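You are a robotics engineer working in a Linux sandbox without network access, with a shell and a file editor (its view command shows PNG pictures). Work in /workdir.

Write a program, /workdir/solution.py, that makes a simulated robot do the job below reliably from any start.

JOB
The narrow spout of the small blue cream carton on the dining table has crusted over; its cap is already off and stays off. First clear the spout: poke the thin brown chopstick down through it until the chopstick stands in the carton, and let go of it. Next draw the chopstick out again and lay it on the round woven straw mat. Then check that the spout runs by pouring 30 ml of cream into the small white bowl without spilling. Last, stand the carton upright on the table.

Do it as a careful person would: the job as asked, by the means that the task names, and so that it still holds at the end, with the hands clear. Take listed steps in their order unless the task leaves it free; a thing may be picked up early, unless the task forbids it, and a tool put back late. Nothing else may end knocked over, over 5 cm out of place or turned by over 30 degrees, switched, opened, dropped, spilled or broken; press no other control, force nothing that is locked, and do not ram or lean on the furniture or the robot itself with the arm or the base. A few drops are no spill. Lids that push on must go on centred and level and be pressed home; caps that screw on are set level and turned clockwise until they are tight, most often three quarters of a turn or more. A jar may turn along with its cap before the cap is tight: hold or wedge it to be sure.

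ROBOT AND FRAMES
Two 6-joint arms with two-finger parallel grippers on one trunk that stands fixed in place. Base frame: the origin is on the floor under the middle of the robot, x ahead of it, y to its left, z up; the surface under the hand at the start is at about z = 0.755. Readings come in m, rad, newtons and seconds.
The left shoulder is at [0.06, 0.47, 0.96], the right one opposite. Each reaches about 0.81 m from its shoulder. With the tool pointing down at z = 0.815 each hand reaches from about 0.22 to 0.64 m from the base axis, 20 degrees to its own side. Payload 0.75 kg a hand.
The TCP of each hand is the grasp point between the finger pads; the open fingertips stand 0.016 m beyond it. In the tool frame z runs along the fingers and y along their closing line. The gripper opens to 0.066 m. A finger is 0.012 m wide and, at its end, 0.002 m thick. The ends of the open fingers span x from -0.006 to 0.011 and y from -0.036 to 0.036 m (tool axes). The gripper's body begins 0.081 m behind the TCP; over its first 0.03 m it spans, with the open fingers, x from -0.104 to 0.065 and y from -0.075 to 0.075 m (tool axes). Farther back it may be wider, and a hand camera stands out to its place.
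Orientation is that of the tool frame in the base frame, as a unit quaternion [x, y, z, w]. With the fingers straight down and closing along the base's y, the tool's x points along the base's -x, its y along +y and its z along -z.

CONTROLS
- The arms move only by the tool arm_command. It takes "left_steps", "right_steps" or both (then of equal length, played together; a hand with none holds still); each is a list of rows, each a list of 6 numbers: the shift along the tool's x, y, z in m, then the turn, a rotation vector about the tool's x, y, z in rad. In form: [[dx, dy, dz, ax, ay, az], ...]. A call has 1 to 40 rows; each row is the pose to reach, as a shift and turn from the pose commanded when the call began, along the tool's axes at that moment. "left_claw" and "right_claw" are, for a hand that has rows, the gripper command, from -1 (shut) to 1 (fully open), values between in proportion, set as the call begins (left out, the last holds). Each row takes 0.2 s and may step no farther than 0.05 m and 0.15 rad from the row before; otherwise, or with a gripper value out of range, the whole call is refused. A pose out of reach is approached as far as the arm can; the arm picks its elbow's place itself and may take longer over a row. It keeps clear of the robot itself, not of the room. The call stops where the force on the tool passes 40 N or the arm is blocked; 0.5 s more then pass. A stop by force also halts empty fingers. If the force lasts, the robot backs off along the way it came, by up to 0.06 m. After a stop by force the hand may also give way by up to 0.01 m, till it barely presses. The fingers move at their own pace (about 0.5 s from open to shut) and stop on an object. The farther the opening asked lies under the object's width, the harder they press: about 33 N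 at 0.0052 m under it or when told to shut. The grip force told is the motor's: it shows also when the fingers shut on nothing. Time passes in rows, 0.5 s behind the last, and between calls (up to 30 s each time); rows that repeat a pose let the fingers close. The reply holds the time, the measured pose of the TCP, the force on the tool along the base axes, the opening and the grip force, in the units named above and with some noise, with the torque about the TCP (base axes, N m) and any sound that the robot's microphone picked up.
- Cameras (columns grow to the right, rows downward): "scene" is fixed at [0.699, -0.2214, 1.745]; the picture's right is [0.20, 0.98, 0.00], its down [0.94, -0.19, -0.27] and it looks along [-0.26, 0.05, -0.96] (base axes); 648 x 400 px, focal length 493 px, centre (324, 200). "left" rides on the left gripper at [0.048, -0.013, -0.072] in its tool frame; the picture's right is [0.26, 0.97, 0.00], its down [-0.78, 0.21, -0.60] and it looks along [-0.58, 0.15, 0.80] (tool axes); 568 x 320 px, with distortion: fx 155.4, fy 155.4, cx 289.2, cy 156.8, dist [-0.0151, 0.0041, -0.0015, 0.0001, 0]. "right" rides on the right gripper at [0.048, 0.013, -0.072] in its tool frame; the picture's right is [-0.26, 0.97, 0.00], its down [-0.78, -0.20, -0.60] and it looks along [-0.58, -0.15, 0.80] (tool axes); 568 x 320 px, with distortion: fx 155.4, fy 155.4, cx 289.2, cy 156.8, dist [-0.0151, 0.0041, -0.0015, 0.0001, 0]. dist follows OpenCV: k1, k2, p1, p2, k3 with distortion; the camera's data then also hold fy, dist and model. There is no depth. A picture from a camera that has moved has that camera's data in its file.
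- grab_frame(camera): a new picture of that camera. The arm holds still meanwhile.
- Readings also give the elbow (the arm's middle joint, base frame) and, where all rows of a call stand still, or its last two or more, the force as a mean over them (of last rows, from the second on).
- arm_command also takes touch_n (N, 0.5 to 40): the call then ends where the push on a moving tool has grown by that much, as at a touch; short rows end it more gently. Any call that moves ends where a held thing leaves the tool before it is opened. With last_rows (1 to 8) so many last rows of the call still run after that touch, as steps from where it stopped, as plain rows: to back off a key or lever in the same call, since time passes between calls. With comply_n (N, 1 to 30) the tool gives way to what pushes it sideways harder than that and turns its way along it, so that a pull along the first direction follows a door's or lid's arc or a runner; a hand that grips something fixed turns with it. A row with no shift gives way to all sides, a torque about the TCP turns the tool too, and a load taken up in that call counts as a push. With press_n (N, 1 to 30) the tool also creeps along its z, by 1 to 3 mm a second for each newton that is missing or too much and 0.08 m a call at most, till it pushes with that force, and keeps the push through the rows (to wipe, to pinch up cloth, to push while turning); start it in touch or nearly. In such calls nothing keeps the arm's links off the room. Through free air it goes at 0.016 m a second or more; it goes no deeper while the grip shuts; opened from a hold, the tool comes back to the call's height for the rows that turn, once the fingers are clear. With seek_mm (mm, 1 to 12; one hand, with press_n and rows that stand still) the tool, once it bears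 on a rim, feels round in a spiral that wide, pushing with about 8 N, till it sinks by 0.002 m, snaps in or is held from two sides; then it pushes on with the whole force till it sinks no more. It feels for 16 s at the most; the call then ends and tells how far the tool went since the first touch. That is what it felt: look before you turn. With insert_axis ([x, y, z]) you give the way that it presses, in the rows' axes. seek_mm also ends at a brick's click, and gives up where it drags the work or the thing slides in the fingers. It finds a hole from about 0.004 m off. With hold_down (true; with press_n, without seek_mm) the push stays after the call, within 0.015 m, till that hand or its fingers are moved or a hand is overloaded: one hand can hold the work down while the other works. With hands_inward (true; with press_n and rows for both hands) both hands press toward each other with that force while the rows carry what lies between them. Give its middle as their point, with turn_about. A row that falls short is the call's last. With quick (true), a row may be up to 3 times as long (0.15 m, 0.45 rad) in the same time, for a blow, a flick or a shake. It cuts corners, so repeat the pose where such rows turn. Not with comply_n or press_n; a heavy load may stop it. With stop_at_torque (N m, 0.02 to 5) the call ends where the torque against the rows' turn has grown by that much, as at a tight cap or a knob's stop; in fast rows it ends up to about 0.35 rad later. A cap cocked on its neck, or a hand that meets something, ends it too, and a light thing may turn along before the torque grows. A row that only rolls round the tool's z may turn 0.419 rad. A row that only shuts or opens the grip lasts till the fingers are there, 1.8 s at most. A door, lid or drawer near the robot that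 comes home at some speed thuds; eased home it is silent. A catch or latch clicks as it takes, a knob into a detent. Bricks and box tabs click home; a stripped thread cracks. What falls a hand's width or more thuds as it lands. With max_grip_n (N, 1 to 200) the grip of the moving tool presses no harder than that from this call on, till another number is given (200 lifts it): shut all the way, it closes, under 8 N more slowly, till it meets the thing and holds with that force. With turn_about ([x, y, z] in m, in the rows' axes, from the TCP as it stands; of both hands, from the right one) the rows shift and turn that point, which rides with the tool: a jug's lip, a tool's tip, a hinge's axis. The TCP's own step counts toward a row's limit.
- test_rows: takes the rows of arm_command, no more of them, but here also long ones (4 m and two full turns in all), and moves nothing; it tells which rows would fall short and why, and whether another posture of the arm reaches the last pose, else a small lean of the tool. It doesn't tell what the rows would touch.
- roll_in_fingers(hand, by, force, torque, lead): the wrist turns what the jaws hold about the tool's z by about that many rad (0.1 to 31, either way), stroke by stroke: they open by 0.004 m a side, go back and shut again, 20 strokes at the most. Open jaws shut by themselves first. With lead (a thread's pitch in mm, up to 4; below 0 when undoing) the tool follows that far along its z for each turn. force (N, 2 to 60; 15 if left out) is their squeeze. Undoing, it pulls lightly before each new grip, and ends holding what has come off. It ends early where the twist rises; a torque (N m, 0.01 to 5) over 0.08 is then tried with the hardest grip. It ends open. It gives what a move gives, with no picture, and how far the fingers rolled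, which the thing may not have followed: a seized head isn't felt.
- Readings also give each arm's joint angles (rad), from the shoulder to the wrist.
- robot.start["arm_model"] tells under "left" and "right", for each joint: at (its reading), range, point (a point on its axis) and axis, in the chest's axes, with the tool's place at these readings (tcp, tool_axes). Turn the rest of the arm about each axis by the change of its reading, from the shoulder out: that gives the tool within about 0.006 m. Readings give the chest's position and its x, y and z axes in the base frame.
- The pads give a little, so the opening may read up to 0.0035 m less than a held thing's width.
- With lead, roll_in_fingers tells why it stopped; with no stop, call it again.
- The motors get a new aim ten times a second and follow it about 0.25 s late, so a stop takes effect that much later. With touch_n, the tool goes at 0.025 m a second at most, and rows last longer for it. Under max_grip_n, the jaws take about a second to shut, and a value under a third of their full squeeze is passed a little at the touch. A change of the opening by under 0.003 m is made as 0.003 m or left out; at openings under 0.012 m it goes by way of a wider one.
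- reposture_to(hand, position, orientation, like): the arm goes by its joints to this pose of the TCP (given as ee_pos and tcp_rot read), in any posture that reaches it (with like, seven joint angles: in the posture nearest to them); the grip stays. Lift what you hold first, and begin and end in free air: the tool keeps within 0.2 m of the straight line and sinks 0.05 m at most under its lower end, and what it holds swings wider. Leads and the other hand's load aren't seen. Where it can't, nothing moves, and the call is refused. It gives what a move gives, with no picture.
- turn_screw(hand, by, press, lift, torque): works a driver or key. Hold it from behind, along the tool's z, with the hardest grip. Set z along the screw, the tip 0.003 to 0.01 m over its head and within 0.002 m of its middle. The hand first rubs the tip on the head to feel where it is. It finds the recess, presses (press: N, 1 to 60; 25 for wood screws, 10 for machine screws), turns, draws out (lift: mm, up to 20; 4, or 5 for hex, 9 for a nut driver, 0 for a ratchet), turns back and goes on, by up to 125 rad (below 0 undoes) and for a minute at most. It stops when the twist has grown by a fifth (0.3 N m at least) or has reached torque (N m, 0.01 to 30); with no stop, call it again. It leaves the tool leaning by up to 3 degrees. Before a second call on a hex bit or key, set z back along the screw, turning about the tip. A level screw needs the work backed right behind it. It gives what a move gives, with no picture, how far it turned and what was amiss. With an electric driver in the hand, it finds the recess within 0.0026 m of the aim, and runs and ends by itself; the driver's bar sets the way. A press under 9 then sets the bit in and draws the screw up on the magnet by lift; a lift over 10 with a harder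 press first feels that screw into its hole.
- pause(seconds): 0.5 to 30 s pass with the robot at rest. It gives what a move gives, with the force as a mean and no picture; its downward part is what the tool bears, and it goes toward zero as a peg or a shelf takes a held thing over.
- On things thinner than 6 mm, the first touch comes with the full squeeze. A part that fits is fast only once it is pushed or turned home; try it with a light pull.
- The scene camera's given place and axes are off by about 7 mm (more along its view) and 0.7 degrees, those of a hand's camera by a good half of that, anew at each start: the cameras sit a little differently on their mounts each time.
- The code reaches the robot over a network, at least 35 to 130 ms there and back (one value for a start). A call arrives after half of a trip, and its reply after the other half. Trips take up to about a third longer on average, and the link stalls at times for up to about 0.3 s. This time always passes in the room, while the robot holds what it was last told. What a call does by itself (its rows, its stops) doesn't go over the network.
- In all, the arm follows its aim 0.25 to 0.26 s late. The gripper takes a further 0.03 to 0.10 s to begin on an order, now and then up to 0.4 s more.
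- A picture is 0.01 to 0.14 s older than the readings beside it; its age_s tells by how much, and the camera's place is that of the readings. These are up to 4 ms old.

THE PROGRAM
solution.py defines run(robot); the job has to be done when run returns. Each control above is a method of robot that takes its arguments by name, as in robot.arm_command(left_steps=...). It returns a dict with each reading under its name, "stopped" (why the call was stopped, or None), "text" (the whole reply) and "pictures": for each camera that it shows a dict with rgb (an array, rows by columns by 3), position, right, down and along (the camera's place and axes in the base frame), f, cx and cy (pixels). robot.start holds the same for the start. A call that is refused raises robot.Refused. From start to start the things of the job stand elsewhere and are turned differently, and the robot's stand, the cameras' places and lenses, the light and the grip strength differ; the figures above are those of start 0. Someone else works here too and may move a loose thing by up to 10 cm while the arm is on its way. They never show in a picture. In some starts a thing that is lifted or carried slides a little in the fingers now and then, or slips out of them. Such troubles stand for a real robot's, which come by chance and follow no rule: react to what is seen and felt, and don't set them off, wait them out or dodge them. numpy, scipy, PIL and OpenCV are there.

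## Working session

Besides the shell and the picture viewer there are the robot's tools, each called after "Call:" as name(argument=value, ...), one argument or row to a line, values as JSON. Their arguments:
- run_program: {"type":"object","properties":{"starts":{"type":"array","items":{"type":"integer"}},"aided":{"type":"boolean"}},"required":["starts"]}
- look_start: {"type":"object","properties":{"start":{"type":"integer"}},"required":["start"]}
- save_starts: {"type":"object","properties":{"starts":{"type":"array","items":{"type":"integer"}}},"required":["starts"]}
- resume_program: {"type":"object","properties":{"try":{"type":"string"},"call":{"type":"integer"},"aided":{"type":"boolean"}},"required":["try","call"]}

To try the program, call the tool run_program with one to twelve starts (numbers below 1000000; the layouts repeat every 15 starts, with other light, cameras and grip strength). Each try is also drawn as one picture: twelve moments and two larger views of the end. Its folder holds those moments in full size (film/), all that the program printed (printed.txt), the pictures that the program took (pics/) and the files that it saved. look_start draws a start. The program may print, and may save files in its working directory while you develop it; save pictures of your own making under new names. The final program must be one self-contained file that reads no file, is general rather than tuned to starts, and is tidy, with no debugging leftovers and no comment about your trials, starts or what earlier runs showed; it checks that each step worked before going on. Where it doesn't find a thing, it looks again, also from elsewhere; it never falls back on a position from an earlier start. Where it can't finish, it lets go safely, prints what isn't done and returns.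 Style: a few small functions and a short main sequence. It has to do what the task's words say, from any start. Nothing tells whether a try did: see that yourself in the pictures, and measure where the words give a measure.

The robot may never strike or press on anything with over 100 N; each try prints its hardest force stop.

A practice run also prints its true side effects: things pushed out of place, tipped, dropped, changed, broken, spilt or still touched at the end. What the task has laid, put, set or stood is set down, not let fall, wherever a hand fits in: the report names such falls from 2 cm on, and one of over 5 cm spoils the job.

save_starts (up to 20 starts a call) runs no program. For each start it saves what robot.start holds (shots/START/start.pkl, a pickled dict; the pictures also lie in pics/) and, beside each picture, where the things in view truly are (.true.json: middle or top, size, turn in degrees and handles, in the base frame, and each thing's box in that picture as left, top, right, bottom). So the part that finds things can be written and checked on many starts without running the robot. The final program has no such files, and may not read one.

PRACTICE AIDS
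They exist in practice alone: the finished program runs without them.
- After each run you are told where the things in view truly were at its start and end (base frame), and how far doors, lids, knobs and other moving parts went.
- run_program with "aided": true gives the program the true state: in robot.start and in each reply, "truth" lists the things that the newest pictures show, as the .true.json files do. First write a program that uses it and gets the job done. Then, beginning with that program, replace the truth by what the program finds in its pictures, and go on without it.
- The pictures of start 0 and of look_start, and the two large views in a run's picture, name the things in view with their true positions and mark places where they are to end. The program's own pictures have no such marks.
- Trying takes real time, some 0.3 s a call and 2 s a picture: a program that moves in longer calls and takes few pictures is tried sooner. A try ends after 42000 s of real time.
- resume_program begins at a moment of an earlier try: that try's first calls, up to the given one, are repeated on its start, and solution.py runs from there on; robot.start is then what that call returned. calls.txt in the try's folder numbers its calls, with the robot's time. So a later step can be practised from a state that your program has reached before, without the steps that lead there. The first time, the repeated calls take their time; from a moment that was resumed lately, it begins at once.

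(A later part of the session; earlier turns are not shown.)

```bash
cd /workdir && cat src/a_base.py
```

```text
"""Clear the carton's spout with the chopstick, lay that on the mat, pour 30 ml, stand the carton up.

The right hand does the work and the left one lends its camera. Things are found by matching their
known outlines to the edges in the pictures; the same match over a first round of pictures tells how
far the joints and cameras are off. Lengths are in m, angles in rad, poses are 4 x 4 matrices.
"""
from collections import namedtuple
from contextlib import suppress
from itertools import combinations, product

import cv2
import numpy as np
from numpy import pi, radians
from numpy.linalg import inv, norm
from scipy.ndimage import gaussian_filter1d, map_coordinates
from scipy.spatial.distance import cdist
from scipy.spatial.transform import Rotation

X, Y, Z = np.eye(3)
TABLE = 0.755
CARTON_FLOOR, SPOUT, BOWL_RIM, MAT_TOP = 0.004, 0.133, 0.042, 0.004      # heights over the table
MAT_RADIUS, STICK_RADIUS, STICK_HALF = 0.14, 0.003, 0.11
LEAST_WIDTH = {'stick': 0.0012, 'carton': 0.045}                        # of the fingers that hold it
WANTED_ML = 30


class Failure(Exception):
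    """A step of the job cannot be finished."""


# ---------------------------------------------------------------------------------------- geometry

def move(shift):
    pose = np.tile(np.eye(4), np.shape(shift)[:-1] + (1, 1))
    pose[..., :3, 3] = shift
    return pose


def twist(step):
    """The pose given by a shift and a rotation vector."""
    pose = move(step[..., :3])
    pose[..., :3, :3] = Rotation.from_rotvec(step[..., 3:]).as_matrix()
    return pose


def turn(axis, angle):
    return twist(np.multiply.outer(angle, np.r_[0.0, 0, 0, axis]))


def gap(start, end):
    """The shift and rotation vector that lead from one pose to another, in the first one's axes."""
    step = inv(start) @ end
    return np.concatenate([step[..., :3, 3], Rotation.from_matrix(step[..., :3, :3]).as_rotvec()], -1)


def aim(heading, pitch, roll=0.0):
    """Fingers toward a heading and pitched down; at roll 0 the hand's camera is underneath."""
    return turn(Z, heading) @ turn(Y, pi / 2 + pitch) @ turn(Z, roll)


def bearing(vector):
    return np.arctan2(vector[1], vector[0])


def swing(start, end):
    """The shortest rotation that takes one direction to another."""
    return twist(np.r_[0, 0, 0, Rotation.align_vectors(end, start)[0].as_rotvec()])


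def through(path, stride, angle):
    """Poses along straight lines through a path, at most a stride and an angle apart."""
    poses = []
    for start, end in zip(path, path[1:]):
        step = gap(start, end)
        count = int(max(norm(step[:3]) / stride, norm(step[3:]) / angle)) + 1
        poses.extend(start @ twist(np.outer(np.arange(1, count + 1) / count, step)))
    return np.array(poses)


def grid(*axes):
    return np.stack(np.meshgrid(*axes, indexing='ij'), -1).reshape(-1, len(axes))


def every(first, second):
    """Each of the first poses followed by each of the second."""
    return (first[:, None] @ second).reshape(-1, 4, 4)


def carried(pose, balls):
    """Balls (rows of x, y, z, radius) that ride on a pose."""
    centres = balls[:, :3] @ pose[..., :3, :3].swapaxes(-1, -2) + pose[..., None, :3, 3]
    return np.concatenate([centres, np.broadcast_to(balls[:, 3:], centres.shape[:-1] + (1,))], -1)


def apart(first, second):
    """The least distance between two sets of balls."""
    return (cdist(first[:, :3], second[:, :3]) - first[:, 3:] - second[:, 3]).min()


# -------------------------------------------------------------------------------------------- arms

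LOWEST = np.array([-3.054, -1.815, 0.2, -3.054, -1.833, -3.054])
HIGHEST = np.array([3.054, 1.222, 3.107, 3.054, 2.199, 3.054])
FRICTION = np.array([0.004, 0.034, 0.013, 0.002, 0.005, 0.004])         # each joint's dead band
UPPER_ARM, FOREARM, HAND = np.array([0.0595, 0, 0.3]), 0.3, 0.2
FULL_OPENING, HAND_CAMERA = 0.066, np.array([0.048, 0, -0.072])
UPPER_BALLS = grid([0], [0], np.linspace(0, 0.3, 7), [0.06])
FORE_BALLS = grid([0], [0], np.linspace(0, FOREARM, 9), [0.042])
HAND_BALLS = np.vstack([
    grid([-0.017, 0.017], [-0.058, -0.03, 0, 0.03, 0.058], [-0.094], [0.021]),
    grid([0], [0], [-0.125, -0.16], [0.037]), grid([0.05], [-0.013, 0.013], [-0.08], [0.018]),
    [[-0.05, 0, -0.11, 0.022], [-0.085, 0, -0.108, 0.032]]])
FINGER_BALLS = np.array([                                               # y counts outward from the pad
    [0.001, 0.001, 0.012, 0.007], [0.002, 0.002, 0.005, 0.008], [0.002, 0.003, -0.002, 0.010],
    [0.003, 0.005, -0.011, 0.013], [0.003, 0.009, -0.023, 0.017], [0.003, 0.016, -0.038, 0.023],
    [0.003, 0.016, -0.052, 0.024], [0.003, 0.012, -0.068, 0.022]])


class Arm:
    """One arm. error holds its joints' offsets, its base's shift and its camera's shift and turn."""

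    def __init__(self, robot, side, reading):
        left = side == 'left'
        self.robot, self.side, self.reading = robot, side, reading
        self.signs = np.array([-1, 1, 1, -1, 1, -1]) if left else np.ones(6)
        self.shoulder = np.add(reading['chest position'], [0.06, 0.47 if left else -0.47, 0])
        self.error = np.zeros(15)
        self.ordered, self.sense, self.anchored = self.q, np.ones(6), False

    @property
    def q(self):
        return np.delete(self.reading[self.side + '_joint angles'], 2) * self.signs

    @property
    def flip(self):
        return np.sign(self.q[4] + self.error[4])

    @property
    def opening(self):
        return self.reading[self.side + '_gripper_width']

    def links(self, q, corrected=True):
        """Poses of the upper arm, the forearm and the tool."""
        q = (q + corrected * self.error[:6]).T
        upper = move(self.shoulder + corrected * self.error[6:9]) @ turn(Z, q[0]) @ turn(Y, q[1])
        fore = upper @ move(UPPER_ARM) @ turn(Y, q[2])
        wrist = fore @ move(FOREARM * Z) @ turn(Z, q[3]) @ turn(Y, q[4]) @ turn(Z, q[5])
        return upper, fore, wrist @ move(HAND * Z)

    def tool(self):
        return self.links(self.q)[2]

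    def joints(self, poses, flip):
        """Joint angles for tool poses, with the wrist bent one way (flip = 1) or the other (-1)."""
        wrist = poses[:, :3, 3] - HAND * poses[:, :3, 2] - self.shoulder - self.error[6:9]
        upper, slant = norm(UPPER_ARM), np.arctan2(UPPER_ARM[0], UPPER_ARM[2])
        bend = np.arccos(np.clip((norm(wrist, axis=1) ** 2 - upper ** 2 - FOREARM ** 2)
                                 / (2 * upper * FOREARM), -1, 1))
        lean = (np.arctan2(norm(wrist[:, :2], axis=1), wrist[:, 2]) - slant
                - np.arctan2(FOREARM * np.sin(bend), upper + FOREARM * np.cos(bend)))
        rest = turn(Y, -lean - bend - slant) @ turn(Z, -bearing(wrist.T)) @ poses
        return np.c_[bearing(wrist.T), lean, bend + slant,
                     np.arctan2(flip * rest[:, 1, 2], flip * rest[:, 0, 2]),
                     flip * np.arccos(np.clip(rest[:, 2, 2], -1, 1)),
                     np.arctan2(flip * rest[:, 2, 1], -flip * rest[:, 2, 0])] - self.error[:6]

    def slack(self, q):
        """How far a run of postures stays from joint limits, a straight elbow and a straight wrist."""
        true = q + self.error[:6]
        if np.abs(np.diff(q, axis=0)).max(initial=0) > 1.2:
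            return -1
        return min((q - LOWEST).min(), (HIGHEST - q).min(),
                   (true[:, 2].min() - 0.45) / 3, np.abs(q[:, 4]).min() - 0.12)

    def balls(self, q, opening):
        """Balls that cover the arm without its fingers, and balls that cover the fingers."""
        upper, fore, tool = self.links(q)
        finger = FINGER_BALLS + [0, opening / 2, 0, 0]
        body = [carried(upper, UPPER_BALLS), carried(fore, FORE_BALLS), carried(tool, HAND_BALLS)]
        return np.concatenate(body, -2), carried(tool, np.vstack([finger, finger * [1, -1, 1, 1]]))

    def sweep(self, *route):
        """Postures, one for each row, on straight lines of the joints. The wrist steps over its straight
        place with the other joints at rest, so that the robot finds the same posture for each pose."""
        corners = [route[0]]
        for a, b in zip(route, route[1:]):
            if a[4] * b[4] < 0:
                straight = a + (b - a) * a[4] / (a[4] - b[4])
                corners += [straight + np.eye(6)[4] * np.sign(a[4]) * bend for bend in (0.19, 0.064, -0.064, -0.19)]
            corners.append(b)
        postures = []
        for a, b in zip(corners, corners[1:]):
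            poses = self.links(np.linspace(a, b, 11))[2]
            steps = gap(poses[:-1], poses[1:])
            effort = np.r_[norm(steps[:, :3], axis=1) / 0.045, norm(steps[:, 3:], axis=1) / 0.13, np.abs(b - a) / 2]
            postures.extend(np.linspace(a, b, int(10 * effort.max()) + 2)[1:])
        return np.array(postures)

    def anchor(self):
        """Order the present posture outright, the wrist not straight. Rows count from the ordered pose,
        and they lead over the straight wrist only if that is known exactly."""
        q = self.q
        q[4] = np.copysign(max(abs(q[4]), 0.19), q[4])
        pose = self.links(q, corrected=False)[2]
        with suppress(self.robot.Refused):
            self.reading.update(self.robot.reposture_to(
                hand=self.side, position=pose[:3, 3].tolist(), like=np.insert(q * self.signs, 2, 0).tolist(),
                orientation=Rotation.from_matrix(pose[:3, :3]).as_quat().tolist()))
            self.ordered, self.anchored = q, True

    def play(self, postures, **options):
        """Order a run of postures, one for each row."""
        for first in range(0, len(postures), 40):
            part = np.array(postures[first:first + 40])
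            rows = gap(self.links(self.ordered, corrected=False)[2], self.links(part, corrected=False)[2])
            self.reading.update(self.robot.arm_command(**{self.side + '_steps': rows.tolist()}, **options))
            self.ordered = part[-1]
            if self.reading['stopped'] or 'out of reach' in self.reading['text'] or norm(self.q - part[-1]) > 0.6:
                self.ordered, self.anchored = self.q, False
                raise Failure(f"the {self.side} arm did not arrive: {self.reading['stopped'] or 'out of reach'}")

    def follow(self, *path, pace=1.0):
        """Move the tool in straight lines, leading each joint by its dead band."""
        wanted = self.joints(through([self.tool(), *path], 0.018 * pace, 0.08 * pace), self.flip)
        if self.slack(np.vstack([self.q, wanted])) < -0.1:
            raise Failure(f'the {self.side} arm cannot follow its path')
        last, lead, postures = self.q, self.ordered - self.q, []
        for q in wanted:
            sense = np.where(np.abs(q - last) > 0.002 * pace, np.sign(q - last), self.sense)
            lead = lead + (sense - self.sense) * FRICTION / 2
            postures.append(q + lead)
            last, self.sense = q, sense
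        self.play(postures)

    def reach(self, *path, pace=1.0):
        """Follow a path and correct what the soft joints leave undone at its end."""
        self.follow(*path, pace=pace)
        for _ in range(2):
            miss = gap(self.tool(), path[-1])
            if norm(miss[:3]) > 0.0013 or norm(miss[3:]) > 0.007:
                self.follow(path[-1])

    def roll(self, goal):
        """Turn the last joint alone, gently."""
        angle = goal - self.q[5]
        sense, count = np.sign(angle), int(abs(angle) / 0.025) + 1
        angle += (sense - self.sense[5]) * FRICTION[5] / 2
        self.sense[5] = sense
        self.play(self.ordered + np.outer(np.arange(1, count + 1) * angle / count, np.eye(6)[5]))

    def grip(self, opening, newtons=200):
        claw = {self.side + '_claw': 2 * opening / FULL_OPENING - 1}
        self.play([self.ordered] * 2, max_grip_n=newtons, **claw)
```

```bash
cd /workdir && cat src/b_vision.py
```

```text
# ------------------------------------------------------------------------------------------ vision

# outline: points, their tangents and the normals of the two faces that meet there; colour: the mix of
# red, green and blue in which the thing stands out by about contrast; radius: that of a dark
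# rod, whose contrast is taken as a log ratio so that it holds in shadows too.
Shape = namedtuple('Shape', 'outline colour contrast radius balls')


def ring(radius, height, count, first=(0, 1), second=(0, -1)):
    """A level circle between two faces whose normals are given as (outward, upward)."""
    angles = np.arange(count) * 2 * pi / count
    out = np.c_[np.cos(angles), np.sin(angles), np.zeros(count)]
    faces = [outward * out + upward * Z for outward, upward in (first, second)]
    return np.stack([radius * out + height * Z, np.cross(Z, out), *faces], 1)


def box(half):
    """The edges of a box that stands on the origin."""
    return np.array([(half * (Z + a + b + along * np.cross(a, b)), np.cross(a, b), a, b)
                     for a, b in combinations([X, -X, Y, -Y, Z, -Z], 2) if a @ b == 0
                     for along in np.linspace(-0.75, 0.75, 6)])


FLANGE = ring(0.0161, 0.125, 16, (-1, -0.4), (0, 1))
SHAPES = {
    'mat': Shape(ring(MAT_RADIUS, 0.003, 48), (-0.3, 1, -0.5), 25, 0, np.zeros((0, 4))),
    'bowl': Shape(ring(0.0452, BOWL_RIM, 32, second=(1, -0.3)), (-0.3, 0.5, 0.5), 50, 0,
                  np.c_[ring(0.034, 0.029, 14)[:, 0], np.full(14, 0.014)]),
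    'carton': Shape(np.vstack([box(np.array([0.0278, 0.0278, 0.0612])), FLANGE]), (-1, 0, 1), 45, 0,
                    np.vstack([grid([-0.015, 0.015], [-0.015, 0.015], np.linspace(0.012, 0.111, 6), [0.019]),
                               [0, 0, 0.122, 0.017]])),
    'spout': Shape(np.vstack([ring(0.0082, SPOUT, 24), FLANGE]), (-0.33, -0.33, -0.33), 40, 0, None),
    'cap': Shape(np.vstack([ring(0.0138, 0.010, 12, second=(1, 0)), ring(0.0138, 0, 12, first=(1, 0))]),
                 (-1, 0, 1), 60, 0, np.array([[0, 0, 0.002, 0.016]])),
    'stick': Shape(np.array([(along * Z, Z, X, -X) for along in np.linspace(-0.105, 0.105, 22)]),
                   (1, 0, -0.3), 0.28, STICK_RADIUS, grid([0], [0], np.linspace(-0.105, 0.105, 22), [0.006])),
}
CAMERA_SPREAD = np.r_[[0.007] * 3, [0.01] * 3]
ARM_SPREAD = np.r_[[0.035] * 6, [0.003] * 3, CAMERA_SPREAD]


class View:
    """A new picture, freed of distortion, with the postures that the arms have in it."""

    def __init__(self, cell, camera):
        picture = cell.robot.grab_frame(camera=camera)['pictures'][camera]
        self.cell, self.camera = cell, camera
        self.postures = {side: (arm.q, arm.opening) for side, arm in cell.arms.items()}
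        self.mount = move(picture['position'])
        self.mount[:3, :3] = Rotation.from_matrix(np.c_[picture['right'], picture['down'], picture['along']]).as_matrix()
        if camera in cell.arms:
            self.mount = inv(cell.arms[camera].links(cell.arms[camera].q, corrected=False)[2]) @ self.mount
        self.lens = np.array([[picture['f'], 0, picture['cx'] - 0.5],
                              [0, picture.get('fy', picture['f']), picture['cy'] - 0.5], [0, 0, 1]])
        rgb = np.asarray(picture['rgb'], np.float32)
        maps = cv2.initUndistortRectifyMap(self.lens, np.array(picture.get('dist', np.zeros(5)), float), None,
                                           self.lens, rgb.shape[1::-1], cv2.CV_32FC1)
        self.rgb = cv2.remap(cv2.GaussianBlur(rgb, (0, 0), 0.6), *maps, cv2.INTER_CUBIC,
                             borderMode=cv2.BORDER_REPLICATE)

    def eye(self):
        """The camera's pose, by what is now known of its errors."""
        pose = self.mount @ twist(self.cell.errors[self.camera][-6:])
        if self.camera == 'scene':
            return pose
        return self.cell.arms[self.camera].links(self.postures[self.camera][0])[2] @ pose

    def tinted(self, name, colour=None):
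        """The picture in a thing's colour mix; NaN where an arm or the carton is in the way."""
        balls = [part for side, arm in self.cell.arms.items() for part in arm.balls(*self.postures[side])]
        if name not in ('carton', 'spout') and 'carton' in self.cell.poses:
            balls.append(carried(self.cell.poses['carton'], SHAPES['carton'].balls))
        balls = carried(inv(self.eye()), np.vstack(balls))
        tangent = norm(balls[:, :3], axis=1) ** 2 - balls[:, 3] ** 2
        height, width = self.rgb.shape[:2]
        rays = grid(np.arange(0.5, width, 2), np.arange(0.5, height, 2), [1]) @ inv(self.lens).T
        limits = balls[tangent > 1e-3, :3] / np.sqrt(tangent[tangent > 1e-3, None])
        hidden = ((np.float32(limits) @ np.float32(rays.T)).max(0) > norm(rays, axis=1)).reshape((width + 1) // 2, -1).T
        image = self.rgb @ np.float32(colour or SHAPES[name].colour)
        image[hidden.repeat(2, 0).repeat(2, 1)[:height, :width]] = np.nan
        return np.log(np.maximum(image, 0) + 10) if SHAPES[name].radius else image

    def project(self, points, eye):
        """Pixels (column, row) of points of the base frame."""
        seen = (points - eye[:3, 3]) @ eye[:3, :3] @ self.lens.T
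        return np.moveaxis(seen[..., :2] / np.maximum(seen[..., 2:], 1e-3), -1, 0)

    def trace(self, shape, poses):
        """Pixels of a shape's outline at each pose, their outward normals (NaN where they are not on
        the silhouette) and the pixels that a metre spans there."""
        points, tangents, first, second = np.float32(shape.outline.transpose(1, 2, 0))
        local = np.float32(inv(self.eye()) @ poses)[:, :3]
        matrix = np.float32(self.lens) @ local
        seen, along = matrix[..., :3] @ points + matrix[..., 3:], matrix[..., :3] @ tangents
        depth = np.where(seen[:, 2] > 0.02, seen[:, 2], np.nan)
        pixels = seen[:, :2].swapaxes(0, 1) / depth
        right, down = along[:, :2].swapaxes(0, 1) - pixels * along[:, 2]
        side = 1
        if not shape.radius:
            viewer = -np.einsum('nij,ni->nj', local[..., :3], local[..., 3])
            facing = [viewer @ face > (face * points).sum(0) for face in (first, second)]
            side = np.where(facing[0] == facing[1], np.nan, 2 * facing[0] - 1)
        return pixels, np.array([-down, right]) * side / (np.hypot(right, down) + 1e-9), self.lens[0, 0] / depth


def sample(image, pixels):
    return map_coordinates(image, np.nan_to_num(pixels[::-1], nan=-9), order=1, cval=np.nan)


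def contrast(image, shape, pixels, normals, scale, span):
    """How much the picture looks like the shape's outline at these pixels, 1 being a clear edge: one
    array of that for an outline, two for the two sides of a rod."""
    def at(offset):
        return sample(image, pixels + normals * offset) / shape.contrast

    if not shape.radius:
        return np.array([at(-span) - at(span)])
    half = shape.radius * scale
    core = np.maximum(half - span, 0)
    return np.where(half > 0.8, [at(-half - span) - at(-core), at(half + span) - at(core)], np.nan)


def votes(view, name, poses, blur):
    """For each pose and outline point: up to 0.6 for an edge within blur, -0.4 for none, NaN if hidden."""
    image, result = view.tinted(name), []
    for first in range(0, len(poses), 20000):
        pixels, normals, scale = view.trace(SHAPES[name], poses[first:first + 20000])
        span = np.maximum(blur * scale, 1.8)
        result.append(np.clip(contrast(image, SHAPES[name], pixels, normals, scale, span).min(0), 0, 1) - 0.4)
    return np.concatenate(result)


def search(views, name, poses, blur):
    """The pose that gets the most votes. The worse half drops out after each view."""
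    total = np.zeros(len(poses))
    for view in sorted(views, key=lambda view: view.camera != 'scene'):
        total += np.nansum(votes(view, name, poses, blur), 1)
        if len(poses) > 5000:
            keep = total >= np.median(total)
            poses, total = poses[keep], total[keep]
    return poses[total.argmax()]


def support(views, name, pose):
    """How plainly a thing shows at a pose: 1 at best, under 0 if it is not there."""
    cast = np.concatenate([votes(view, name, pose[None], 0.0015)[0] for view in views])
    return np.nansum(cast) / 0.6 / (np.isfinite(cast).sum() + 6)


def slide(views, pose):
    """The chopstick's pose, shifted along its axis until it ends where it is seen to end."""
    shifts = np.arange(-0.044, 0.045, 0.002)
    poses = pose @ move(np.outer(shifts, Z))
    total = sum(np.nansum(votes(view, 'stick', poses, 0.0015), 1) for view in views)
    return poses[2 + (np.convolve(total, np.ones(5), 'valid') - 100 * np.abs(shifts[2:-2])).argmax()]


def edges(view, image, name, pose, window):
    """Outline points that have an edge within a window: the points, the edges' pixels, their weighted normals."""
    shape, steps = SHAPES[name], np.linspace(-1, 1, 41)
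    pixels, normals, scale = (part[..., 0, :, None] for part in view.trace(shape, pose[None]))
    reach = np.maximum(window * scale, 3)
    tried = pixels + normals * reach * steps
    sides = contrast(image, shape, tried, normals, scale, np.maximum(reach / 12, 1.3))
    found = np.minimum(sides.mean(0), 2 * sides.min(0))
    best = gaussian_filter1d(np.nan_to_num(found), 1.5).argmax(1).clip(2, 38)
    rows = np.arange(len(best))
    good = (found[rows, best] > 0.25) & (np.abs(best - 20) < 18) & np.isfinite(
        found[rows, best - 2] + found[rows, best + 2] + found[:, 20])
    return shape.outline[good, 0], tried[:, rows, best][:, good], (normals * 6 / reach)[:, good, 0]


def fit(cell, views, spreads, windows):
    """Correct the named things' poses and cameras' errors, each by about its spread, until the outlines
    meet the edges in the views. The edges are sought anew within each of the windows."""
    names = [name for name in spreads if name in SHAPES]
    before, images = dict(cell.poses), [[view.tinted(name) for name in names] for view in views]
    spread = np.concatenate(list(spreads.values()))
    cuts = np.cumsum([len(part) for part in spreads.values()])

    def adopt(state):
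        for name, part in zip(spreads, np.split(state * spread, cuts)):
            if name in names:
                pivot = cell.right.tool() if name == cell.load else before[name]
                cell.poses[name] = pivot @ twist(part) @ inv(pivot) @ before[name]
            else:
                cell.errors[name][:] = part

    def misses(state):
        adopt(state)
        result = []
        for view, found in zip(views, matches):
            eye = view.eye()
            for name, (points, pixels, normals) in zip(names, found):
                points = points @ cell.poses[name][:3, :3].T + cell.poses[name][:3, 3]
                result.append(((view.project(points, eye) - pixels) * normals).sum(0))
        return np.concatenate(result)

    state = np.concatenate([np.zeros(6) if name in names else cell.errors[name] / spreads[name]
                            for name in spreads])
    for window in windows:
        matches = [[edges(view, image, name, cell.poses[name], window) for name, image in zip(names, tints)]
                   for view, tints in zip(views, images)]
        miss, step, unit = misses(state), np.zeros(len(state)), np.eye(len(state))
        slopes = np.array([(misses(state + 1e-3 * nudge) - miss) / 1e-3 if free else 0 * miss
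                           for nudge, free in zip(unit, spread)])
        for tolerance in (4, 2, 1, 1):
            weighted = slopes / (1 + ((miss + step @ slopes) / tolerance) ** 2)
            step = -np.linalg.solve(weighted @ slopes.T + unit, weighted @ miss + state)
        state += step
        adopt(state)
```

```bash
cd /workdir && cat src/c_cell.py
```

```text
# ------------------------------------------------------------------------------- the robot's picture

# Postures high over the table; those to look from are as unlike each other as may be.
PARK = np.array([-0.5, -0.5, 2.25, 0.9, 1.3, -1.65])
RAISED = np.array([0, -0.3, 1.5, 0, 0, 0])
LOOKOUTS = {
    'left': np.array([
        [-1.1, 0.2, 1.7, 0.4, 0.3, -1.1], [-1.0, 0.3, 1.4, 0.5, 1.1, 2.2], [-1.2, 0.6, 1.0, -2.6, -1.2, 2.2],
        [-0.2, 0.65, 0.9, -0.9, 1.5, -1.7], [-0.4, 0.5, 1.5, 2.0, -0.9, -0.8], [-0.8, 0.6, 0.9, 2.8, -1.1, -2.6]]),
    'right': np.array([
        [0.6, -0.3, 2.4, 0.8, 0.3, 1.4], [1.2, -0.3, 2.3, -0.9, 0.6, -2.3], [1.2, 0.2, 1.7, -0.8, 1.4, -1.6],
        [1.0, 0.65, 0.9, 2.4, -1.5, -1.8], [1.1, 0.6, 1.1, 2.5, -1.6, 2.8], [0.2, 0.65, 0.9, 0.7, 1.8, 2.3],
        [-0.2, -0.6, 2.6, -2.2, -0.6, 1.8], [0.1, 0.6, 1.2, -2.2, -1.6, 0.7], [-0.1, 0.5, 1.2, 0.7, 1.8, -2.6],
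        [-0.2, 0.5, 1.4, 1.0, 1.5, -1.0]])}
# How freely a fit may shift and turn a thing: along its own axes or, while it is held, the tool's.
ON_TABLE = np.array([0.02, 0.02, 0, 0, 0, 0.2])
LYING = np.array([0.005, 0.0005, 0, 0, 0.05, 0])
LEANING = np.array([0.005, 0.005, 0, 0.05, 0.05, 0])
IN_FINGERS = {'stick': np.array([0.005, 0.005, 0.005, 0.03, 0.05, 0.03]),
              'carton': np.array([0.004, 0.002, 0.004, 0.01, 0.06, 0])}
SEEN, PLAIN = 0.15, 0.35                                                # supports: found, beyond doubt
PLATE_FRONT, PLATE_TOP = 0.17, 0.82                                     # the plate that bears the arms
FAR_SIDE = grid([0.8], [-0.16, -0.08, 0], [0.78, 0.82, 0.86], [0.055])  # shunned: the jugs' part of the table

# path: tool poses that have to be clear; later: poses after them that only have to be in reach.
Plan = namedtuple('Plan', 'cost path later q', defaults=((), None))


def table_places(name):
    """Poses that cover every way in which a thing can rest on the table."""
    if name == 'stick':
        lines = move(grid(np.arange(-0.56, 0.56, 0.004), [0], np.arange(-0.56, 0.56, 0.04)))
        level = move([0.52, -0.1, TABLE + STICK_RADIUS]) @ turn(Z, np.arange(0, pi, 0.035)) @ turn(X, pi / 2)
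        poses = every(level, lines)
        return poses[(np.abs(poses[:, 0, 3] - 0.52) < 0.28) & (np.abs(poses[:, 1, 3] + 0.1) < 0.46)]
    places = move(grid(np.arange(0.26, 0.84, 0.006), np.arange(-0.56, 0.38, 0.006), [TABLE]))
    return every(places, turn(Z, np.arange(0, pi / 2, pi / 12) if name == 'carton' else [0]))


def spout_places(carton):
    """Poses that cover every way in which the chopstick can stand in the carton."""
    play, lean = [-0.005, 0, 0.005], np.arange(-0.24, 0.25, 0.02)
    return carton @ twist(grid(play, play, [SPOUT], lean, lean, [0])) @ move((CARTON_FLOOR + STICK_HALF - SPOUT) * Z)


class Cell:
    """The arms, the cameras, where the things are and what the right hand holds."""

    def __init__(self, robot):
        self.robot, self.reading = robot, dict(robot.start)
        self.arms = {side: Arm(robot, side, self.reading) for side in ('left', 'right')}
        self.left, self.right = self.arms.values()
        self.errors = {'scene': np.zeros(6), 'left': self.left.error, 'right': self.right.error}
        self.poses = {}
        self.load = self.hold = self.origin = None      # the held thing, its pose in the tool, where it was
        self.way_out = None                             # a tool pose that frees the right hand
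        self.tilt = 0                                   # the farthest that the carton has been tipped

    def feel(self):
        """Bring the held thing's pose up to date, or notice that the fingers have lost it."""
        if self.load and self.right.opening < LEAST_WIDTH[self.load]:
            name, self.load = self.load, None
            raise Failure(f'the {name} slipped out of the fingers')
        if self.load:
            self.poses[self.load] = self.right.tool() @ self.hold

    def look(self, *cameras, wait=0.5):
        """New pictures, once the soft joints have come to rest."""
        self.reading.update(self.robot.pause(seconds=wait))
        self.feel()
        return [View(self, camera) for camera in cameras]

    def survey(self):
        """Look from many sides, find the things and learn the errors of joints and cameras."""
        self.park(self.right)
        views = []
        for side, arm in self.arms.items():
            for q in LOOKOUTS[side]:
                self.travel(arm, q)
                views += self.look(side)
            views += self.look('scene')
            self.park(arm)
            views += self.look(side)
        self.calibrate(self.look('scene') + views)

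    def calibrate(self, views):
        cameras = {'scene': CAMERA_SPREAD, 'left': ARM_SPREAD, 'right': ARM_SPREAD}
        sights = [view for view in views if view.camera == 'scene']
        for names, blur, windows in ((('carton', 'mat', 'bowl'), 0.006, (0.04, 0.03, 0.02, 0.012, 0.008)),
                                     (('carton', 'mat', 'bowl', 'cap'), 0.005, (0.012, 0.006, 0.004, 0.003))):
            for name in names:
                self.poses[name] = search(sights, name, table_places(name), blur)
            fit(self, views, {**cameras, **dict.fromkeys(names, ON_TABLE)}, windows)
            sights = views
        guess = search(views, 'stick', table_places('stick'), 0.003)
        self.poses['stick'] = self.settle_loose('stick', views, guess)[1]

    def settle(self, name, views, guess, spread, ends=False):
        """Fit a thing from a guess on, a chopstick's ends too if asked; gives its support and its pose."""
        self.poses[name] = guess
        fit(self, views, {name: spread}, (0.008, 0.005, 0.003))
        pose = self.poses.pop(name)
        pose = slide(views, pose) if ends else pose
        return support(views, name, pose), pose

    def settle_loose(self, name, views, guess):
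        """The same for a thing at rest: on the table, on the mat or on the carton's floor."""
        if name != 'stick':
            return self.settle(name, views, guess, ON_TABLE)
        if guess[2, 2] > 0.7:
            sunk = guess @ move((TABLE + CARTON_FLOOR + STICK_HALF * guess[2, 2] - guess[2, 3]) * Z)
            return self.settle(name, views, sunk, LEANING)
        height = TABLE + STICK_RADIUS + MAT_TOP * (self.from_mat(guess[:3, 3]) < MAT_RADIUS)
        level = move([*guess[:2, 3], height]) @ turn(Z, bearing(guess[:3, 2]) + pi / 2) @ turn(X, pi / 2)
        return self.settle(name, views, level, LYING, ends=True)

    def from_mat(self, point):
        return norm(point[:2] - self.poses['mat'][:2, 3])

    def locate(self, name, views):
        """Find a loose thing where it was last seen, or near that, or anywhere. False if it does not show."""
        last = self.poses[name]
        seen, pose = self.settle_loose(name, views, last)
        for within, enough, needed in ((0.13, PLAIN, PLAIN - 0.1), (np.inf, SEEN, PLAIN + 0.05)):
            if seen > enough:
                break
            for places in [table_places(name)] + ([spout_places(self.poses['carton'])] if name == 'stick' else []):
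                near = places[norm(places[:, :2, 3] - last[:2, 3], axis=1) < within]
                if len(near):
                    rival = self.settle_loose(name, views, search(views, name, near, 0.003 if name == 'stick' else 0.005))
                    if rival[0] > max(seen + 0.1, needed):
                        seen, pose = rival
        self.poses[name] = pose if seen > SEEN else last
        return seen > SEEN

    def find(self, name, *cameras):
        """Locate a thing in new pictures; if it does not show, look for it from the lookouts."""
        arm = self.left if self.load else self.right
        views = self.look(*cameras)
        for other in sorted({'carton', 'bowl'} - {name, self.load}):
            if support(views, other, self.poses[other]) < -0.1:
                self.locate(other, views)
        for q in LOOKOUTS[arm.side]:
            if self.locate(name, views):
                return
            with suppress(Failure):
                self.travel(arm, q)
            views = views[-4:] + self.look(arm.side, 'scene')
        raise Failure(f'the {name} is not to be seen')

    def confirm(self, name, views):
        """Make sure that a thing has not been moved since it was last seen, or only a little lengthwise."""
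        before = self.poses[name]
        self.locate(name, views)
        if norm(gap(before, self.poses[name])[:3] * [1, 1, 0.25]) > 0.005:
            raise Failure(f'the {name} has been moved')
        self.poses[name] = before

    def track(self, views, ends=False):
        """Find the held thing between the fingers, where it may have slid or turned."""
        name, tool = self.load, self.right.tool()
        guess = tool @ self.hold
        if name == 'stick':
            pivots = twist(grid([0], [-0.003, 0, 0.003], [0.006, 0.01, 0.014], [0], np.arange(-1, 1, 0.01), [0]))
            guess = search(views, name, tool @ pivots @ move(-0.01 * Z) @ self.hold, 0.003)
        seen, pose = self.settle(name, views, guess, IN_FINGERS[name], ends)
        if seen > SEEN:
            self.hold = inv(tool) @ pose
        self.feel()
        return seen > SEEN

    def clearance(self, arm, q, touch=()):
        """The least distance, over a run of postures, between an arm with its load and anything else.
        The fingers and the load may meet what is named in touch."""
        other = self.left if arm is self.right else self.right
        body, tips = arm.balls(q, arm.opening)
        body, tips = body[:, len(UPPER_BALLS):].reshape(-1, 4), tips.reshape(-1, 4)
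        things = {name: carried(pose, SHAPES[name].balls) for name, pose in self.poses.items() if name != 'mat'}
        things['arm'] = np.vstack(other.balls(other.q, other.opening)) + [0, 0, 0, 0.03]
        if self.load and arm is self.right:
            del things[self.load]
            load = carried(arm.links(q)[2] @ self.hold, SHAPES[self.load].balls)
            tips = np.vstack([tips, load.reshape(-1, 4)])
        both = np.vstack([body, tips])
        least = [apart(body if name in touch else both, balls) for name, balls in things.items()]
        own = body if 'table' in touch else both
        plate = np.maximum(both[:, 0] - PLATE_FRONT, both[:, 2] - PLATE_TOP) - both[:, 3]
        return min(*least, plate.min(), (own[:, 2] - own[:, 3]).min() - TABLE + 0.005, max(apart(both, FAR_SIDE), 0.006))

    def choose(self, arm, plans, touch=(), flips=(1, -1)):
        """The cheapest plan that leaves the arm room, with the posture in which it begins."""
        self.feel()
        best, chosen = -np.inf, None
        for plan in sorted(plans, key=lambda plan: plan.cost):
            if 1 - plan.cost <= best:
                break
            path = through([plan.path[0], *plan.path], 0.03, 0.15)
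            poses = np.vstack([path, through([path[-1], *plan.later], 0.05, 0.15)]) if len(plan.later) else path
            for flip in flips:
                q = arm.joints(poses, flip)
                cost = plan.cost + 0.015 * np.abs(q[0] - arm.q).sum()
                ease = min(arm.slack(q) / 0.15, 1)
                if ease > 0.15 and ease - cost > best:
                    ease = min(ease, self.clearance(arm, q[:len(path)], touch) / 0.015)
                    if ease > 0 and ease - cost > best:
                        best, chosen = ease - cost, plan._replace(q=q[0])
        if chosen is None:
            raise Failure(f'the {arm.side} arm has no room for its next move')
        return chosen

    def travel(self, arm, goal):
        """Go to a posture by the joints, straight or else by way of raised or drawn back postures."""
        def room(postures):
            return self.clearance(arm, np.array(postures))

        if not arm.anchored:
            arm.anchor()
        self.feel()
        start = arm.ordered
        enough = min(0.04, room([start]) - 0.003, room([goal]) - 0.003)
        routes = [arm.sweep(start, goal)]
        for shares, (home, joints) in product(((0.3, 0.3), (0.6, 0.6), (0.3, 1), (1, 0.3), (1, 1)), (
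                (RAISED, [0, 1, 1, 0, 0, 0]), (PARK, [0, 1, 1, 0, 0, 0]), (PARK, [1, 1, 1, 0, 0, 0]))):
            detour = [q + share * (home * arm.signs - q) * joints for q, share in zip((start, goal), shares)]
            routes.append(arm.sweep(start, *detour, goal))
        route = max(routes, key=lambda route: min(room(route), enough))
        if room(route) < min(enough, 0.005):
            raise Failure(f'the {arm.side} arm finds no free way')
        arm.play(route)
        arm.sense = np.where(arm.q > goal, -1, 1)

    def park(self, arm):
        if np.abs(arm.q - PARK * arm.signs).max() > 0.15:
            self.travel(arm, PARK * arm.signs)
```

```bash
cd /workdir && cat src/d_job.py
```

```text
# ------------------------------------------------------------------------------- taking and leaving

TABLE_SPOTS = grid(np.arange(0.38, 0.63, 0.04), np.arange(-0.5, 0, 0.04), [TABLE])


def approach(cell, plans, look, touch):
    """Go to where the best plan begins and look from there, until the plan suits what is seen."""
    arm = cell.right
    plan = cell.choose(arm, plans(), touch)
    for _ in range(5):
        cell.travel(arm, plan.q)
        look()
        plan = cell.choose(arm, plans(), touch)
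        if np.abs(plan.q - arm.q).max() < 0.25:
            cell.way_out = plan.path[0]
            return plan.path
    raise Failure('things keep changing their places')


def take(cell, name, plans, opening, newtons):
    """Grip a thing and carry it clear. A plan leads from afar to near it, to the grip and on."""
    arm = cell.right
    arm.grip(opening)
    afar, near, grip, *onward = approach(cell, plans, lambda: cell.find(name, 'right', 'scene', 'left'),
                                         (name, 'table'))
    arm.reach(afar, near)
    cell.confirm(name, cell.look('right', 'scene', 'left'))
    arm.reach(grip, pace=0.6)
    arm.grip(0, newtons)
    if arm.opening < LEAST_WIDTH[name]:
        raise Failure(f'the fingers missed the {name}')
    hold = inv(grip) @ cell.poses[name]
    cell.load, cell.origin, cell.hold = name, cell.poses[name], hold @ turn(X, pi * (hold[:3, 2] @ hold[:3, 3] > 0))
    cell.way_out = onward[-1]
    arm.follow(*onward, pace=0.7)
    cell.way_out = None


def leave(cell, path, opening):
    """Lower the held thing to its place, let go and back away. A path leads from afar there and away."""
    arm, (afar, place, *away) = cell.right, path
    arm.reach(afar, move(0.008 * Z) @ place, pace=0.7)
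    arm.follow(place, pace=0.2)
    cell.feel()
    cell.load, cell.way_out = None, away[0]
    arm.grip(opening)
    arm.follow(*away, pace=0.7)
    cell.way_out = None


# ---------------------------------------------------------------------------------------- chopstick
# Its pose has z toward the gripped end; slant is its long part's angle from the fingers, away from the camera.

def level_grip(heading, slant):
    """The turn of the tool in which a chopstick held at a slant lies level, pointing along a heading."""
    return aim(heading, abs(slant), pi * (slant < 0))


def threaded(cell, stick, way, out):
    """A chopstick turned to lie along a way through the spout, its tip that far out of it."""
    pose = swing(stick[:3, 2], way) @ stick
    pose[:3, 3] = cell.poses['carton'][:3, 3] + SPOUT * Z + (out + STICK_HALF) * way / norm(way)
    return pose


def off_spout(cell):
    """How far the chopstick's axis passes from the middle of the spout."""
    return norm((inv(cell.poses['stick']) @ cell.poses['carton'] @ [0, 0, SPOUT, 1])[:2])


def stands(cell):
    stick = cell.poses['stick']
    return stick[2, 2] > 0.9 and off_spout(cell) < 0.012 and stick[2, 3] < TABLE + SPOUT


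def lying_grips(cell, slants):
    """Plans to pick up the lying chopstick near one end, at the first slant that will do."""
    for end, (rank, slant), along in product((0, pi), enumerate(radians(slants)), (0.085, 0.065, 0.045)):
        stick = cell.poses['stick'] @ turn(X, end)
        point = stick[:3, 3] + along * stick[:3, 2]
        point[2] = TABLE + STICK_RADIUS + MAT_TOP * (cell.from_mat(point) < MAT_RADIUS)
        depth = 0.016 - (STICK_RADIUS - 0.006 * abs(np.cos(slant))) / abs(np.sin(slant))
        grip = move(point) @ level_grip(bearing(-stick[:3, 2]), slant) @ move(-depth * Z)
        yield Plan(0.15 * rank + 5 * (0.085 - along), move(np.outer([0.13, 0.025, 0, 0.023], Z)) @ grip)


def inward_plans(cell):
    """Plans to carry the held chopstick away from the table's edge, low over the table, and to raise it there."""
    here, depth = cell.right.tool(), cell.poses['stick'][0, 3]
    yield Plan(2, [move(0.13 * Z) @ here])
    for shift in grid(np.arange(0, 0.13, 0.02), np.arange(-0.12, 0.13, 0.04), [0]):
        yield Plan(6 * max(0, 0.54 - depth - shift[0]) + norm(shift), move([0.2 * shift, shift, shift + 0.11 * Z]) @ here)


def pick_stick(cell, slants):
    cell.park(cell.left)
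    take(cell, 'stick', lambda: lying_grips(cell, slants), 0.034, 200)
    cell.right.follow(*cell.choose(cell.right, inward_plans(cell), ('table', 'cap'), [cell.right.flip]).path, pace=0.7)


def standing_grips(cell):
    """Plans to take the standing chopstick by its top and draw it out, leaning it toward the shoulder."""
    stick = cell.poses['stick']
    outward = bearing(stick[:3, 3] - cell.right.shoulder)
    leaning = aim(outward, radians(-105))[:3, 2]
    drawn = [threaded(cell, stick, stick[:3, 2] + share * (leaning - stick[:3, 2]), out)
             for share, out in ((0.3, -0.08), (0.65, -0.03), (1, 0.03))]
    for pitch, aside in product((50, 40, 30), range(-60, 61, 10)):
        grip = (move(stick[:3, 3] + 0.09 * stick[:3, 2]) @ swing(Z, stick[:3, 2])
                @ aim(outward + radians(aside), radians(pitch), pi) @ move(-0.007 * Z))
        yield Plan((50 - pitch) / 60 + abs(aside) / 300, [grip @ move(-0.07 * Z), grip @ move(-0.03 * Z), grip,
                                                         *drawn @ inv(stick) @ grip])


def poke_plans(cell):
    """Plans to lower the held chopstick through the spout to the carton's floor and back away, best
    from the right, which leaves room for the left hand."""
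    for spin in np.arange(0, 2 * pi, pi / 12):
        afar, place = (threaded(cell, turn(Z, spin), Z, out) @ inv(cell.hold)
                       for out in (0.05, CARTON_FLOOR + 0.002 - SPOUT))
        yield Plan(abs(bearing(place[:3, 2]) - 1.4) / 4, [afar, place, place @ move(-0.06 * Z)])


def lay_plans(cell, spots, cost):
    """Plans to lay the held chopstick level on one of the spots; cost rates where its ends come to lie."""
    slant = np.arctan2(cell.hold[0, 2], -cell.hold[2, 2])
    for spot, heading in product(spots, np.arange(0, 2 * pi, pi / 18)):
        tool = level_grip(heading, slant)
        stick, fingers = tool @ cell.hold, carried(tool, FINGER_BALLS)
        place = move(spot - [*stick[:2, 3], (fingers[:, 2] - fingers[:, 3]).min() - 0.001]) @ tool
        away = place @ move(-0.03 * Z)
        yield Plan(cost(spot + np.outer([-STICK_HALF, STICK_HALF], stick[:3, 2])),
                   [move(0.1 * Z) @ place, place, away, move(0.08 * Z) @ away])


def mat_plans(cell):
    def cost(ends):
        return 2 * cell.from_mat(ends.mean(0)) + 20 * max(0, *(cell.from_mat(end) - 0.13 for end in ends))

    middle = cell.poses['mat'][:3, 3] + MAT_TOP * Z
    inward = aim(bearing(cell.right.shoulder - middle), 0)[:3, 2]
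    return lay_plans(cell, middle + np.outer([0, 0.01, 0.02, 0.03, 0.05, 0.07, 0.1], inward), cost)


def spout_posts(cell, heading):
    """Plans for the left hand's camera to look down at the spout along about a heading."""
    spout = move(cell.poses['carton'][:3, 3] + SPOUT * Z)
    for aside, dip, distance, swivel in product(range(-40, 41, 10), (34, 26), (0.21, 0.26, 0.32, 0.4), (0, -30, 30)):
        way = radians(heading + aside)
        eye = (spout @ aim(way, radians(dip)) @ move(-distance * Z))[:3, 3]
        yield Plan(abs(aside) / 80 + (34 - dip) / 50 + 2 * (distance - 0.21) + abs(swivel) / 400,
                   [move(eye) @ aim(way + radians(swivel), radians(dip + 5)) @ move(-HAND_CAMERA)])


def watch_spout(cell):
    """Measure the held chopstick against the spout's hole, from two sides with the left hand's camera."""
    views = []
    for heading in (-25, -95):
        cell.travel(cell.left, cell.choose(cell.left, spout_posts(cell, heading)).q)
        views += cell.look('left')
    if not cell.locate('carton', views + cell.look('scene')):
        cell.find('carton', 'scene')
        return
    seen, spout = cell.settle('spout', views, cell.poses['carton'], np.repeat([0.003, 0], 3))
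    if seen > SEEN:
        cell.poses['carton'][:2, 3] = spout[:2, 3]
    if not cell.track(views, ends=True):
        raise Failure('the chopstick does not show in the hand')


def thread_stick(cell):
    """Line the held chopstick up over the spout and push its tip in; gives the tip's height over the table."""
    arm = cell.right
    for _ in range(4):
        arm.reach(threaded(cell, cell.poses['stick'], Z, 0.012) @ inv(cell.hold), pace=0.6)
        watch_spout(cell)
        if not 0.0025 < off_spout(cell) < 0.015:
            break
    if off_spout(cell) > 0.0035:
        raise Failure('the chopstick misses the spout')
    arm.follow(move(-0.034 * Z) @ arm.tool(), pace=0.4)
    watch_spout(cell)
    return cell.poses['stick'][2, 3] - STICK_HALF - TABLE


def poke_spout(cell):
    """stand the chopstick in the carton"""
    if not cell.load:
        cell.find('stick', 'scene', 'left', 'right')
        if stands(cell):
            return
        pick_stick(cell, (-90, -70, 90, 65, -50))
    approach(cell, lambda: poke_plans(cell), lambda: watch_spout(cell), ('carton',))
    height = thread_stick(cell)
    if height > SPOUT - 0.011 or off_spout(cell) > 0.012:
        raise Failure('the chopstick does not go into the spout')
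    place = move((CARTON_FLOOR + 0.002 - height) * Z) @ cell.right.tool()
    leave(cell, [cell.right.tool(), place, place @ move(-0.06 * Z)], FULL_OPENING)
    cell.robot.pause(seconds=1)
    cell.find('stick', 'left', 'right', 'scene')
    if not stands(cell):
        raise Failure('the chopstick does not stand in the carton')


def lay_stick(cell):
    """draw the chopstick out and lay it on the mat"""
    def look():
        cell.find('mat', 'scene', 'left', 'right')
        cell.track(cell.look('scene', 'left'))

    if not cell.load:
        cell.find('stick', 'scene', 'left', 'right')
        if stands(cell):
            take(cell, 'stick', lambda: standing_grips(cell), 0.05, 200)
        else:
            pick_stick(cell, (45, 65, -90))
        cell.track(cell.look('left', 'scene'))
    cell.park(cell.left)
    leave(cell, approach(cell, lambda: mat_plans(cell), look, ('table',)), 0.03)
    cell.park(cell.right)
    cell.find('stick', 'scene', 'left', 'right')
    if cell.poses['stick'][2, 3] > TABLE + 0.02 or cell.from_mat(cell.poses['stick'][:3, 3]) > 0.11:
        raise Failure('the chopstick does not lie on the mat')


# ------------------------------------------------------------------------------------------- carton

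# The cream in the bowl: ml, and the height and radius of its surface.
POOL = np.array([[1, 0.008, 0.016], [4.5, 0.012, 0.021], [12.7, 0.0165, 0.027], [23.6, 0.0205, 0.031],
                 [30.5, 0.0226, 0.0327], [39, 0.025, 0.0344], [51, 0.0284, 0.0356], [80, 0.035, 0.0372]])
DRY_TILT, LAST_TILT = radians(66), radians(102)
ML_PER_RAD = 550


def roll_for(tool, hold, tilt):
    """The roll of the hand that gives the held carton a tilt."""
    rolls = np.linspace(0.9, -0.9, 91)
    return np.interp(tilt, np.arccos((tool @ turn(Z, rolls) @ hold)[:, 2, 2]), rolls)


def pour_paths(cell, hold):
    """Ways to pour, each with its cost: the tool with the carton upright beside the bowl, then with the
    spout over the bowl at the least and the greatest tilt. The hand's camera looks into the bowl."""
    bowl = cell.poses['bowl'][:3, 3]
    for aside, swerve in product(range(-40, 61, 10), (0, -25, 25)):
        heading = bearing(bowl - cell.right.shoulder) + radians(aside)
        upright, way = turn(Z, heading - bearing(inv(hold)[:3, 2])), aim(heading + radians(70), 0)[:3, 2]
        beside = move(bowl - 0.105 * way + 0.05 * Z) @ turn(Z, radians(swerve)) @ upright @ inv(hold)
        level = move(bowl + 0.094 * Z) @ turn(np.cross(Z, way), radians(88)) @ upright @ move(-SPOUT * Z) @ inv(hold)
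        tipped = level @ turn(Z, roll_for(level, hold, [DRY_TILT, LAST_TILT]))
        yield abs(aside) / 400 + abs(swerve) / 300, [beside, *tipped]


def carton_grips(cell):
    """Plans to take the carton by two sides near its top, such that the hand can go on to pour."""
    carton = cell.poses['carton']
    for face, pitch in product(range(4), (15, 28, 40)):
        grip = carton @ turn(Z, face * pi / 2) @ move(0.1 * Z) @ aim(0, radians(pitch), pi)
        near = grip @ move(-0.06 * Z)
        for cost, later in pour_paths(cell, inv(grip) @ carton):
            yield Plan(cost + (pitch - 15) / 100, [move(0.05 * Z) @ near, near, grip, move(0.05 * Z) @ grip], later)


def carry_to_bowl(cell):
    """Carry the carton to where it stands upright beside the bowl; gives the pose in which to begin."""
    arm = cell.right
    for _ in range(4):
        cell.find('bowl', 'scene', 'right', 'left')
        cell.track(cell.look('right'))
        here, plans = arm.tool(), []
        for cost, (beside, *later) in pour_paths(cell, cell.hold):
            plans.append(Plan(cost, [here, beside], later))
            plans.append(Plan(cost + 0.2, [here, move(0.03 * Z) @ here, move(0.03 * Z) @ beside, beside], later))
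        plan = cell.choose(arm, plans, ('table',), [arm.flip])
        there = norm(gap(here, plan.path[-1])[:3]) < 0.02
        arm.follow(*plan.path[-1 if there else 1:], pace=0.7)
        if there:
            return plan.later[0]
    raise Failure('the bowl keeps changing its place')


def gauge(cell, wait):
    """The ml of cream that the hand's camera sees in the bowl, by the size of its bright surface."""
    view, = cell.look('right', wait=wait)
    cell.track([view])
    seen, bowl = cell.settle('bowl', [view], cell.poses['bowl'], np.array([0.01, 0.01, 0.002, 0, 0, 0]))
    cell.poses['bowl'] = move(TABLE * Z - bowl[2, 3] * Z) @ bowl
    if seen < SEEN or norm((bowl - cell.poses['carton'] @ move(SPOUT * Z))[:2, 3]) > 0.025:
        raise Failure('the bowl is not under the spout')
    volumes, spokes = np.arange(2, 80, 0.25), ring(1, 0, 72)[:, 0]
    heights, radii = (np.interp(volumes, POOL[:, 0], column)[:, None, None] for column in POOL.T[1:])
    image = view.tinted('bowl', (0.33, 0.33, 0.33))
    inside, outside = (sample(image, view.project(bowl[:3, 3] + heights * Z + (radii + step) * spokes, view.eye()))
                       for step in (-0.0006, 0.0006))
    edge = np.nansum(np.clip(inside - outside, -8, 8), 1) / (np.isfinite(inside - outside).sum(1) + 10)
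    edge = gaussian_filter1d(edge, 3)
    return volumes[edge.argmax()] if edge.max() > 2.5 else 0


def tip(cell, tilt, seconds):
    """Tilt the carton by the wrist alone and let some time pass; gives the ml then seen in the bowl."""
    arm = cell.right
    arm.roll(arm.q[5] + roll_for(arm.tool(), cell.hold, tilt))
    return gauge(cell, seconds)


def pour_cream(cell):
    """pour 30 ml of cream into the bowl"""
    arm = cell.right
    if not cell.load:
        cell.park(cell.left)
        for name in ('carton', 'bowl'):
            cell.find(name, 'scene', 'left', 'right')
        take(cell, 'carton', lambda: carton_grips(cell), FULL_OPENING, 14)
    begin = carry_to_bowl(cell)
    cell.way_out = arm.tool()
    arm.reach(begin)
    cell.tilt = max(cell.tilt, DRY_TILT)
    while tip(cell, cell.tilt, 1.5) < 4 and cell.tilt < LAST_TILT:
        cell.tilt += radians(1.5)
    while cell.tilt < LAST_TILT:
        for _ in range(3):
            flowing = tip(cell, cell.tilt, 1)
            if flowing > 0.6 * WANTED_ML:                               # a pool that is still filling looks small
                break
        poured = max(tip(cell, cell.tilt - radians(7), 3), flowing - 3)
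        if poured > WANTED_ML - 2:
            tip(cell, DRY_TILT, 1)
            arm.follow(cell.way_out)
            cell.way_out = None
            return
        cell.tilt += (WANTED_ML - poured) / ML_PER_RAD
    raise Failure('too little cream comes out of the spout')


def set_down_plans(cell):
    """Plans to stand the held carton where it came from, or else on another free spot."""
    here = cell.right.tool()
    for spot in [cell.origin[:3, 3], *TABLE_SPOTS]:
        place = move(spot - cell.origin[:3, 3] - 0.001 * Z) @ cell.origin @ inv(cell.hold)
        away = place @ move(-0.06 * Z)
        if cell.from_mat(spot) > MAT_RADIUS + 0.03 or np.allclose(spot, cell.origin[:3, 3]):
            for rise in (0, 0.03):
                over = [move(rise * Z) @ here, move((0.05 + rise) * Z) @ place]
                yield Plan(norm(spot - cell.origin[:3, 3]) + 5 * rise, [here, *over, place, away, move(0.05 * Z) @ away])


def stand_carton(cell):
    """stand the carton upright on the table"""
    arm = cell.right
    if cell.load:
        for _ in range(2):
            cell.track(cell.look('right'))
            _, *over, place, near, afar = cell.choose(arm, set_down_plans(cell), ('table',), [arm.flip]).path
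            arm.follow(*over, pace=0.7)
        cell.way_out = over[-1]
        leave(cell, [over[-1], place, near, afar], FULL_OPENING)
    cell.find('carton', 'right', 'scene', 'left')
    cell.park(arm)


# ------------------------------------------------------------------------------------------ the job

def recover(cell):
    """After a failure, take the right hand out of any tight spot and open it if it is empty."""
    arm = cell.right
    with suppress(Failure):
        cell.look(wait=1)
    if not cell.load:
        arm.grip(max(arm.opening, 0.034))
    way_out, cell.way_out = cell.way_out, None
    if way_out is not None:
        arm.follow(way_out, pace=0.7)


def attempt(cell, step):
    """Carry out a step, beginning anew after a failure. Gives the last failure, or None once it is done."""
    trouble = None
    for _ in range(8):
        try:
            if trouble:
                recover(cell)
            step(cell)
            return None
        except (Failure, cell.robot.Refused) as failure:
            trouble = failure
    return trouble


def let_go(cell):
    """Put down whatever is still held and take both hands away."""
    recover(cell)
    if cell.load == 'carton':
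        stand_carton(cell)
    elif cell.load:
        leave(cell, approach(cell, lambda: lay_plans(cell, TABLE_SPOTS[::3], lambda ends: 0), cell.feel, ('table',)), 0.03)
    for arm in cell.arms.values():
        cell.park(arm)


def find_things(cell):
    """find the things on the table"""
    cell.survey()


def run(robot):
    cell = Cell(robot)
    steps = [find_things, poke_spout, lay_stick, pour_cream, stand_carton]
    for done, step in enumerate(steps):
        trouble = attempt(cell, step)
        if trouble:
            attempt(cell, let_go)
            print(f'Gave up: {trouble}. Not done:', '; '.join(step.__doc__ for step in steps[done:]))
            return
```

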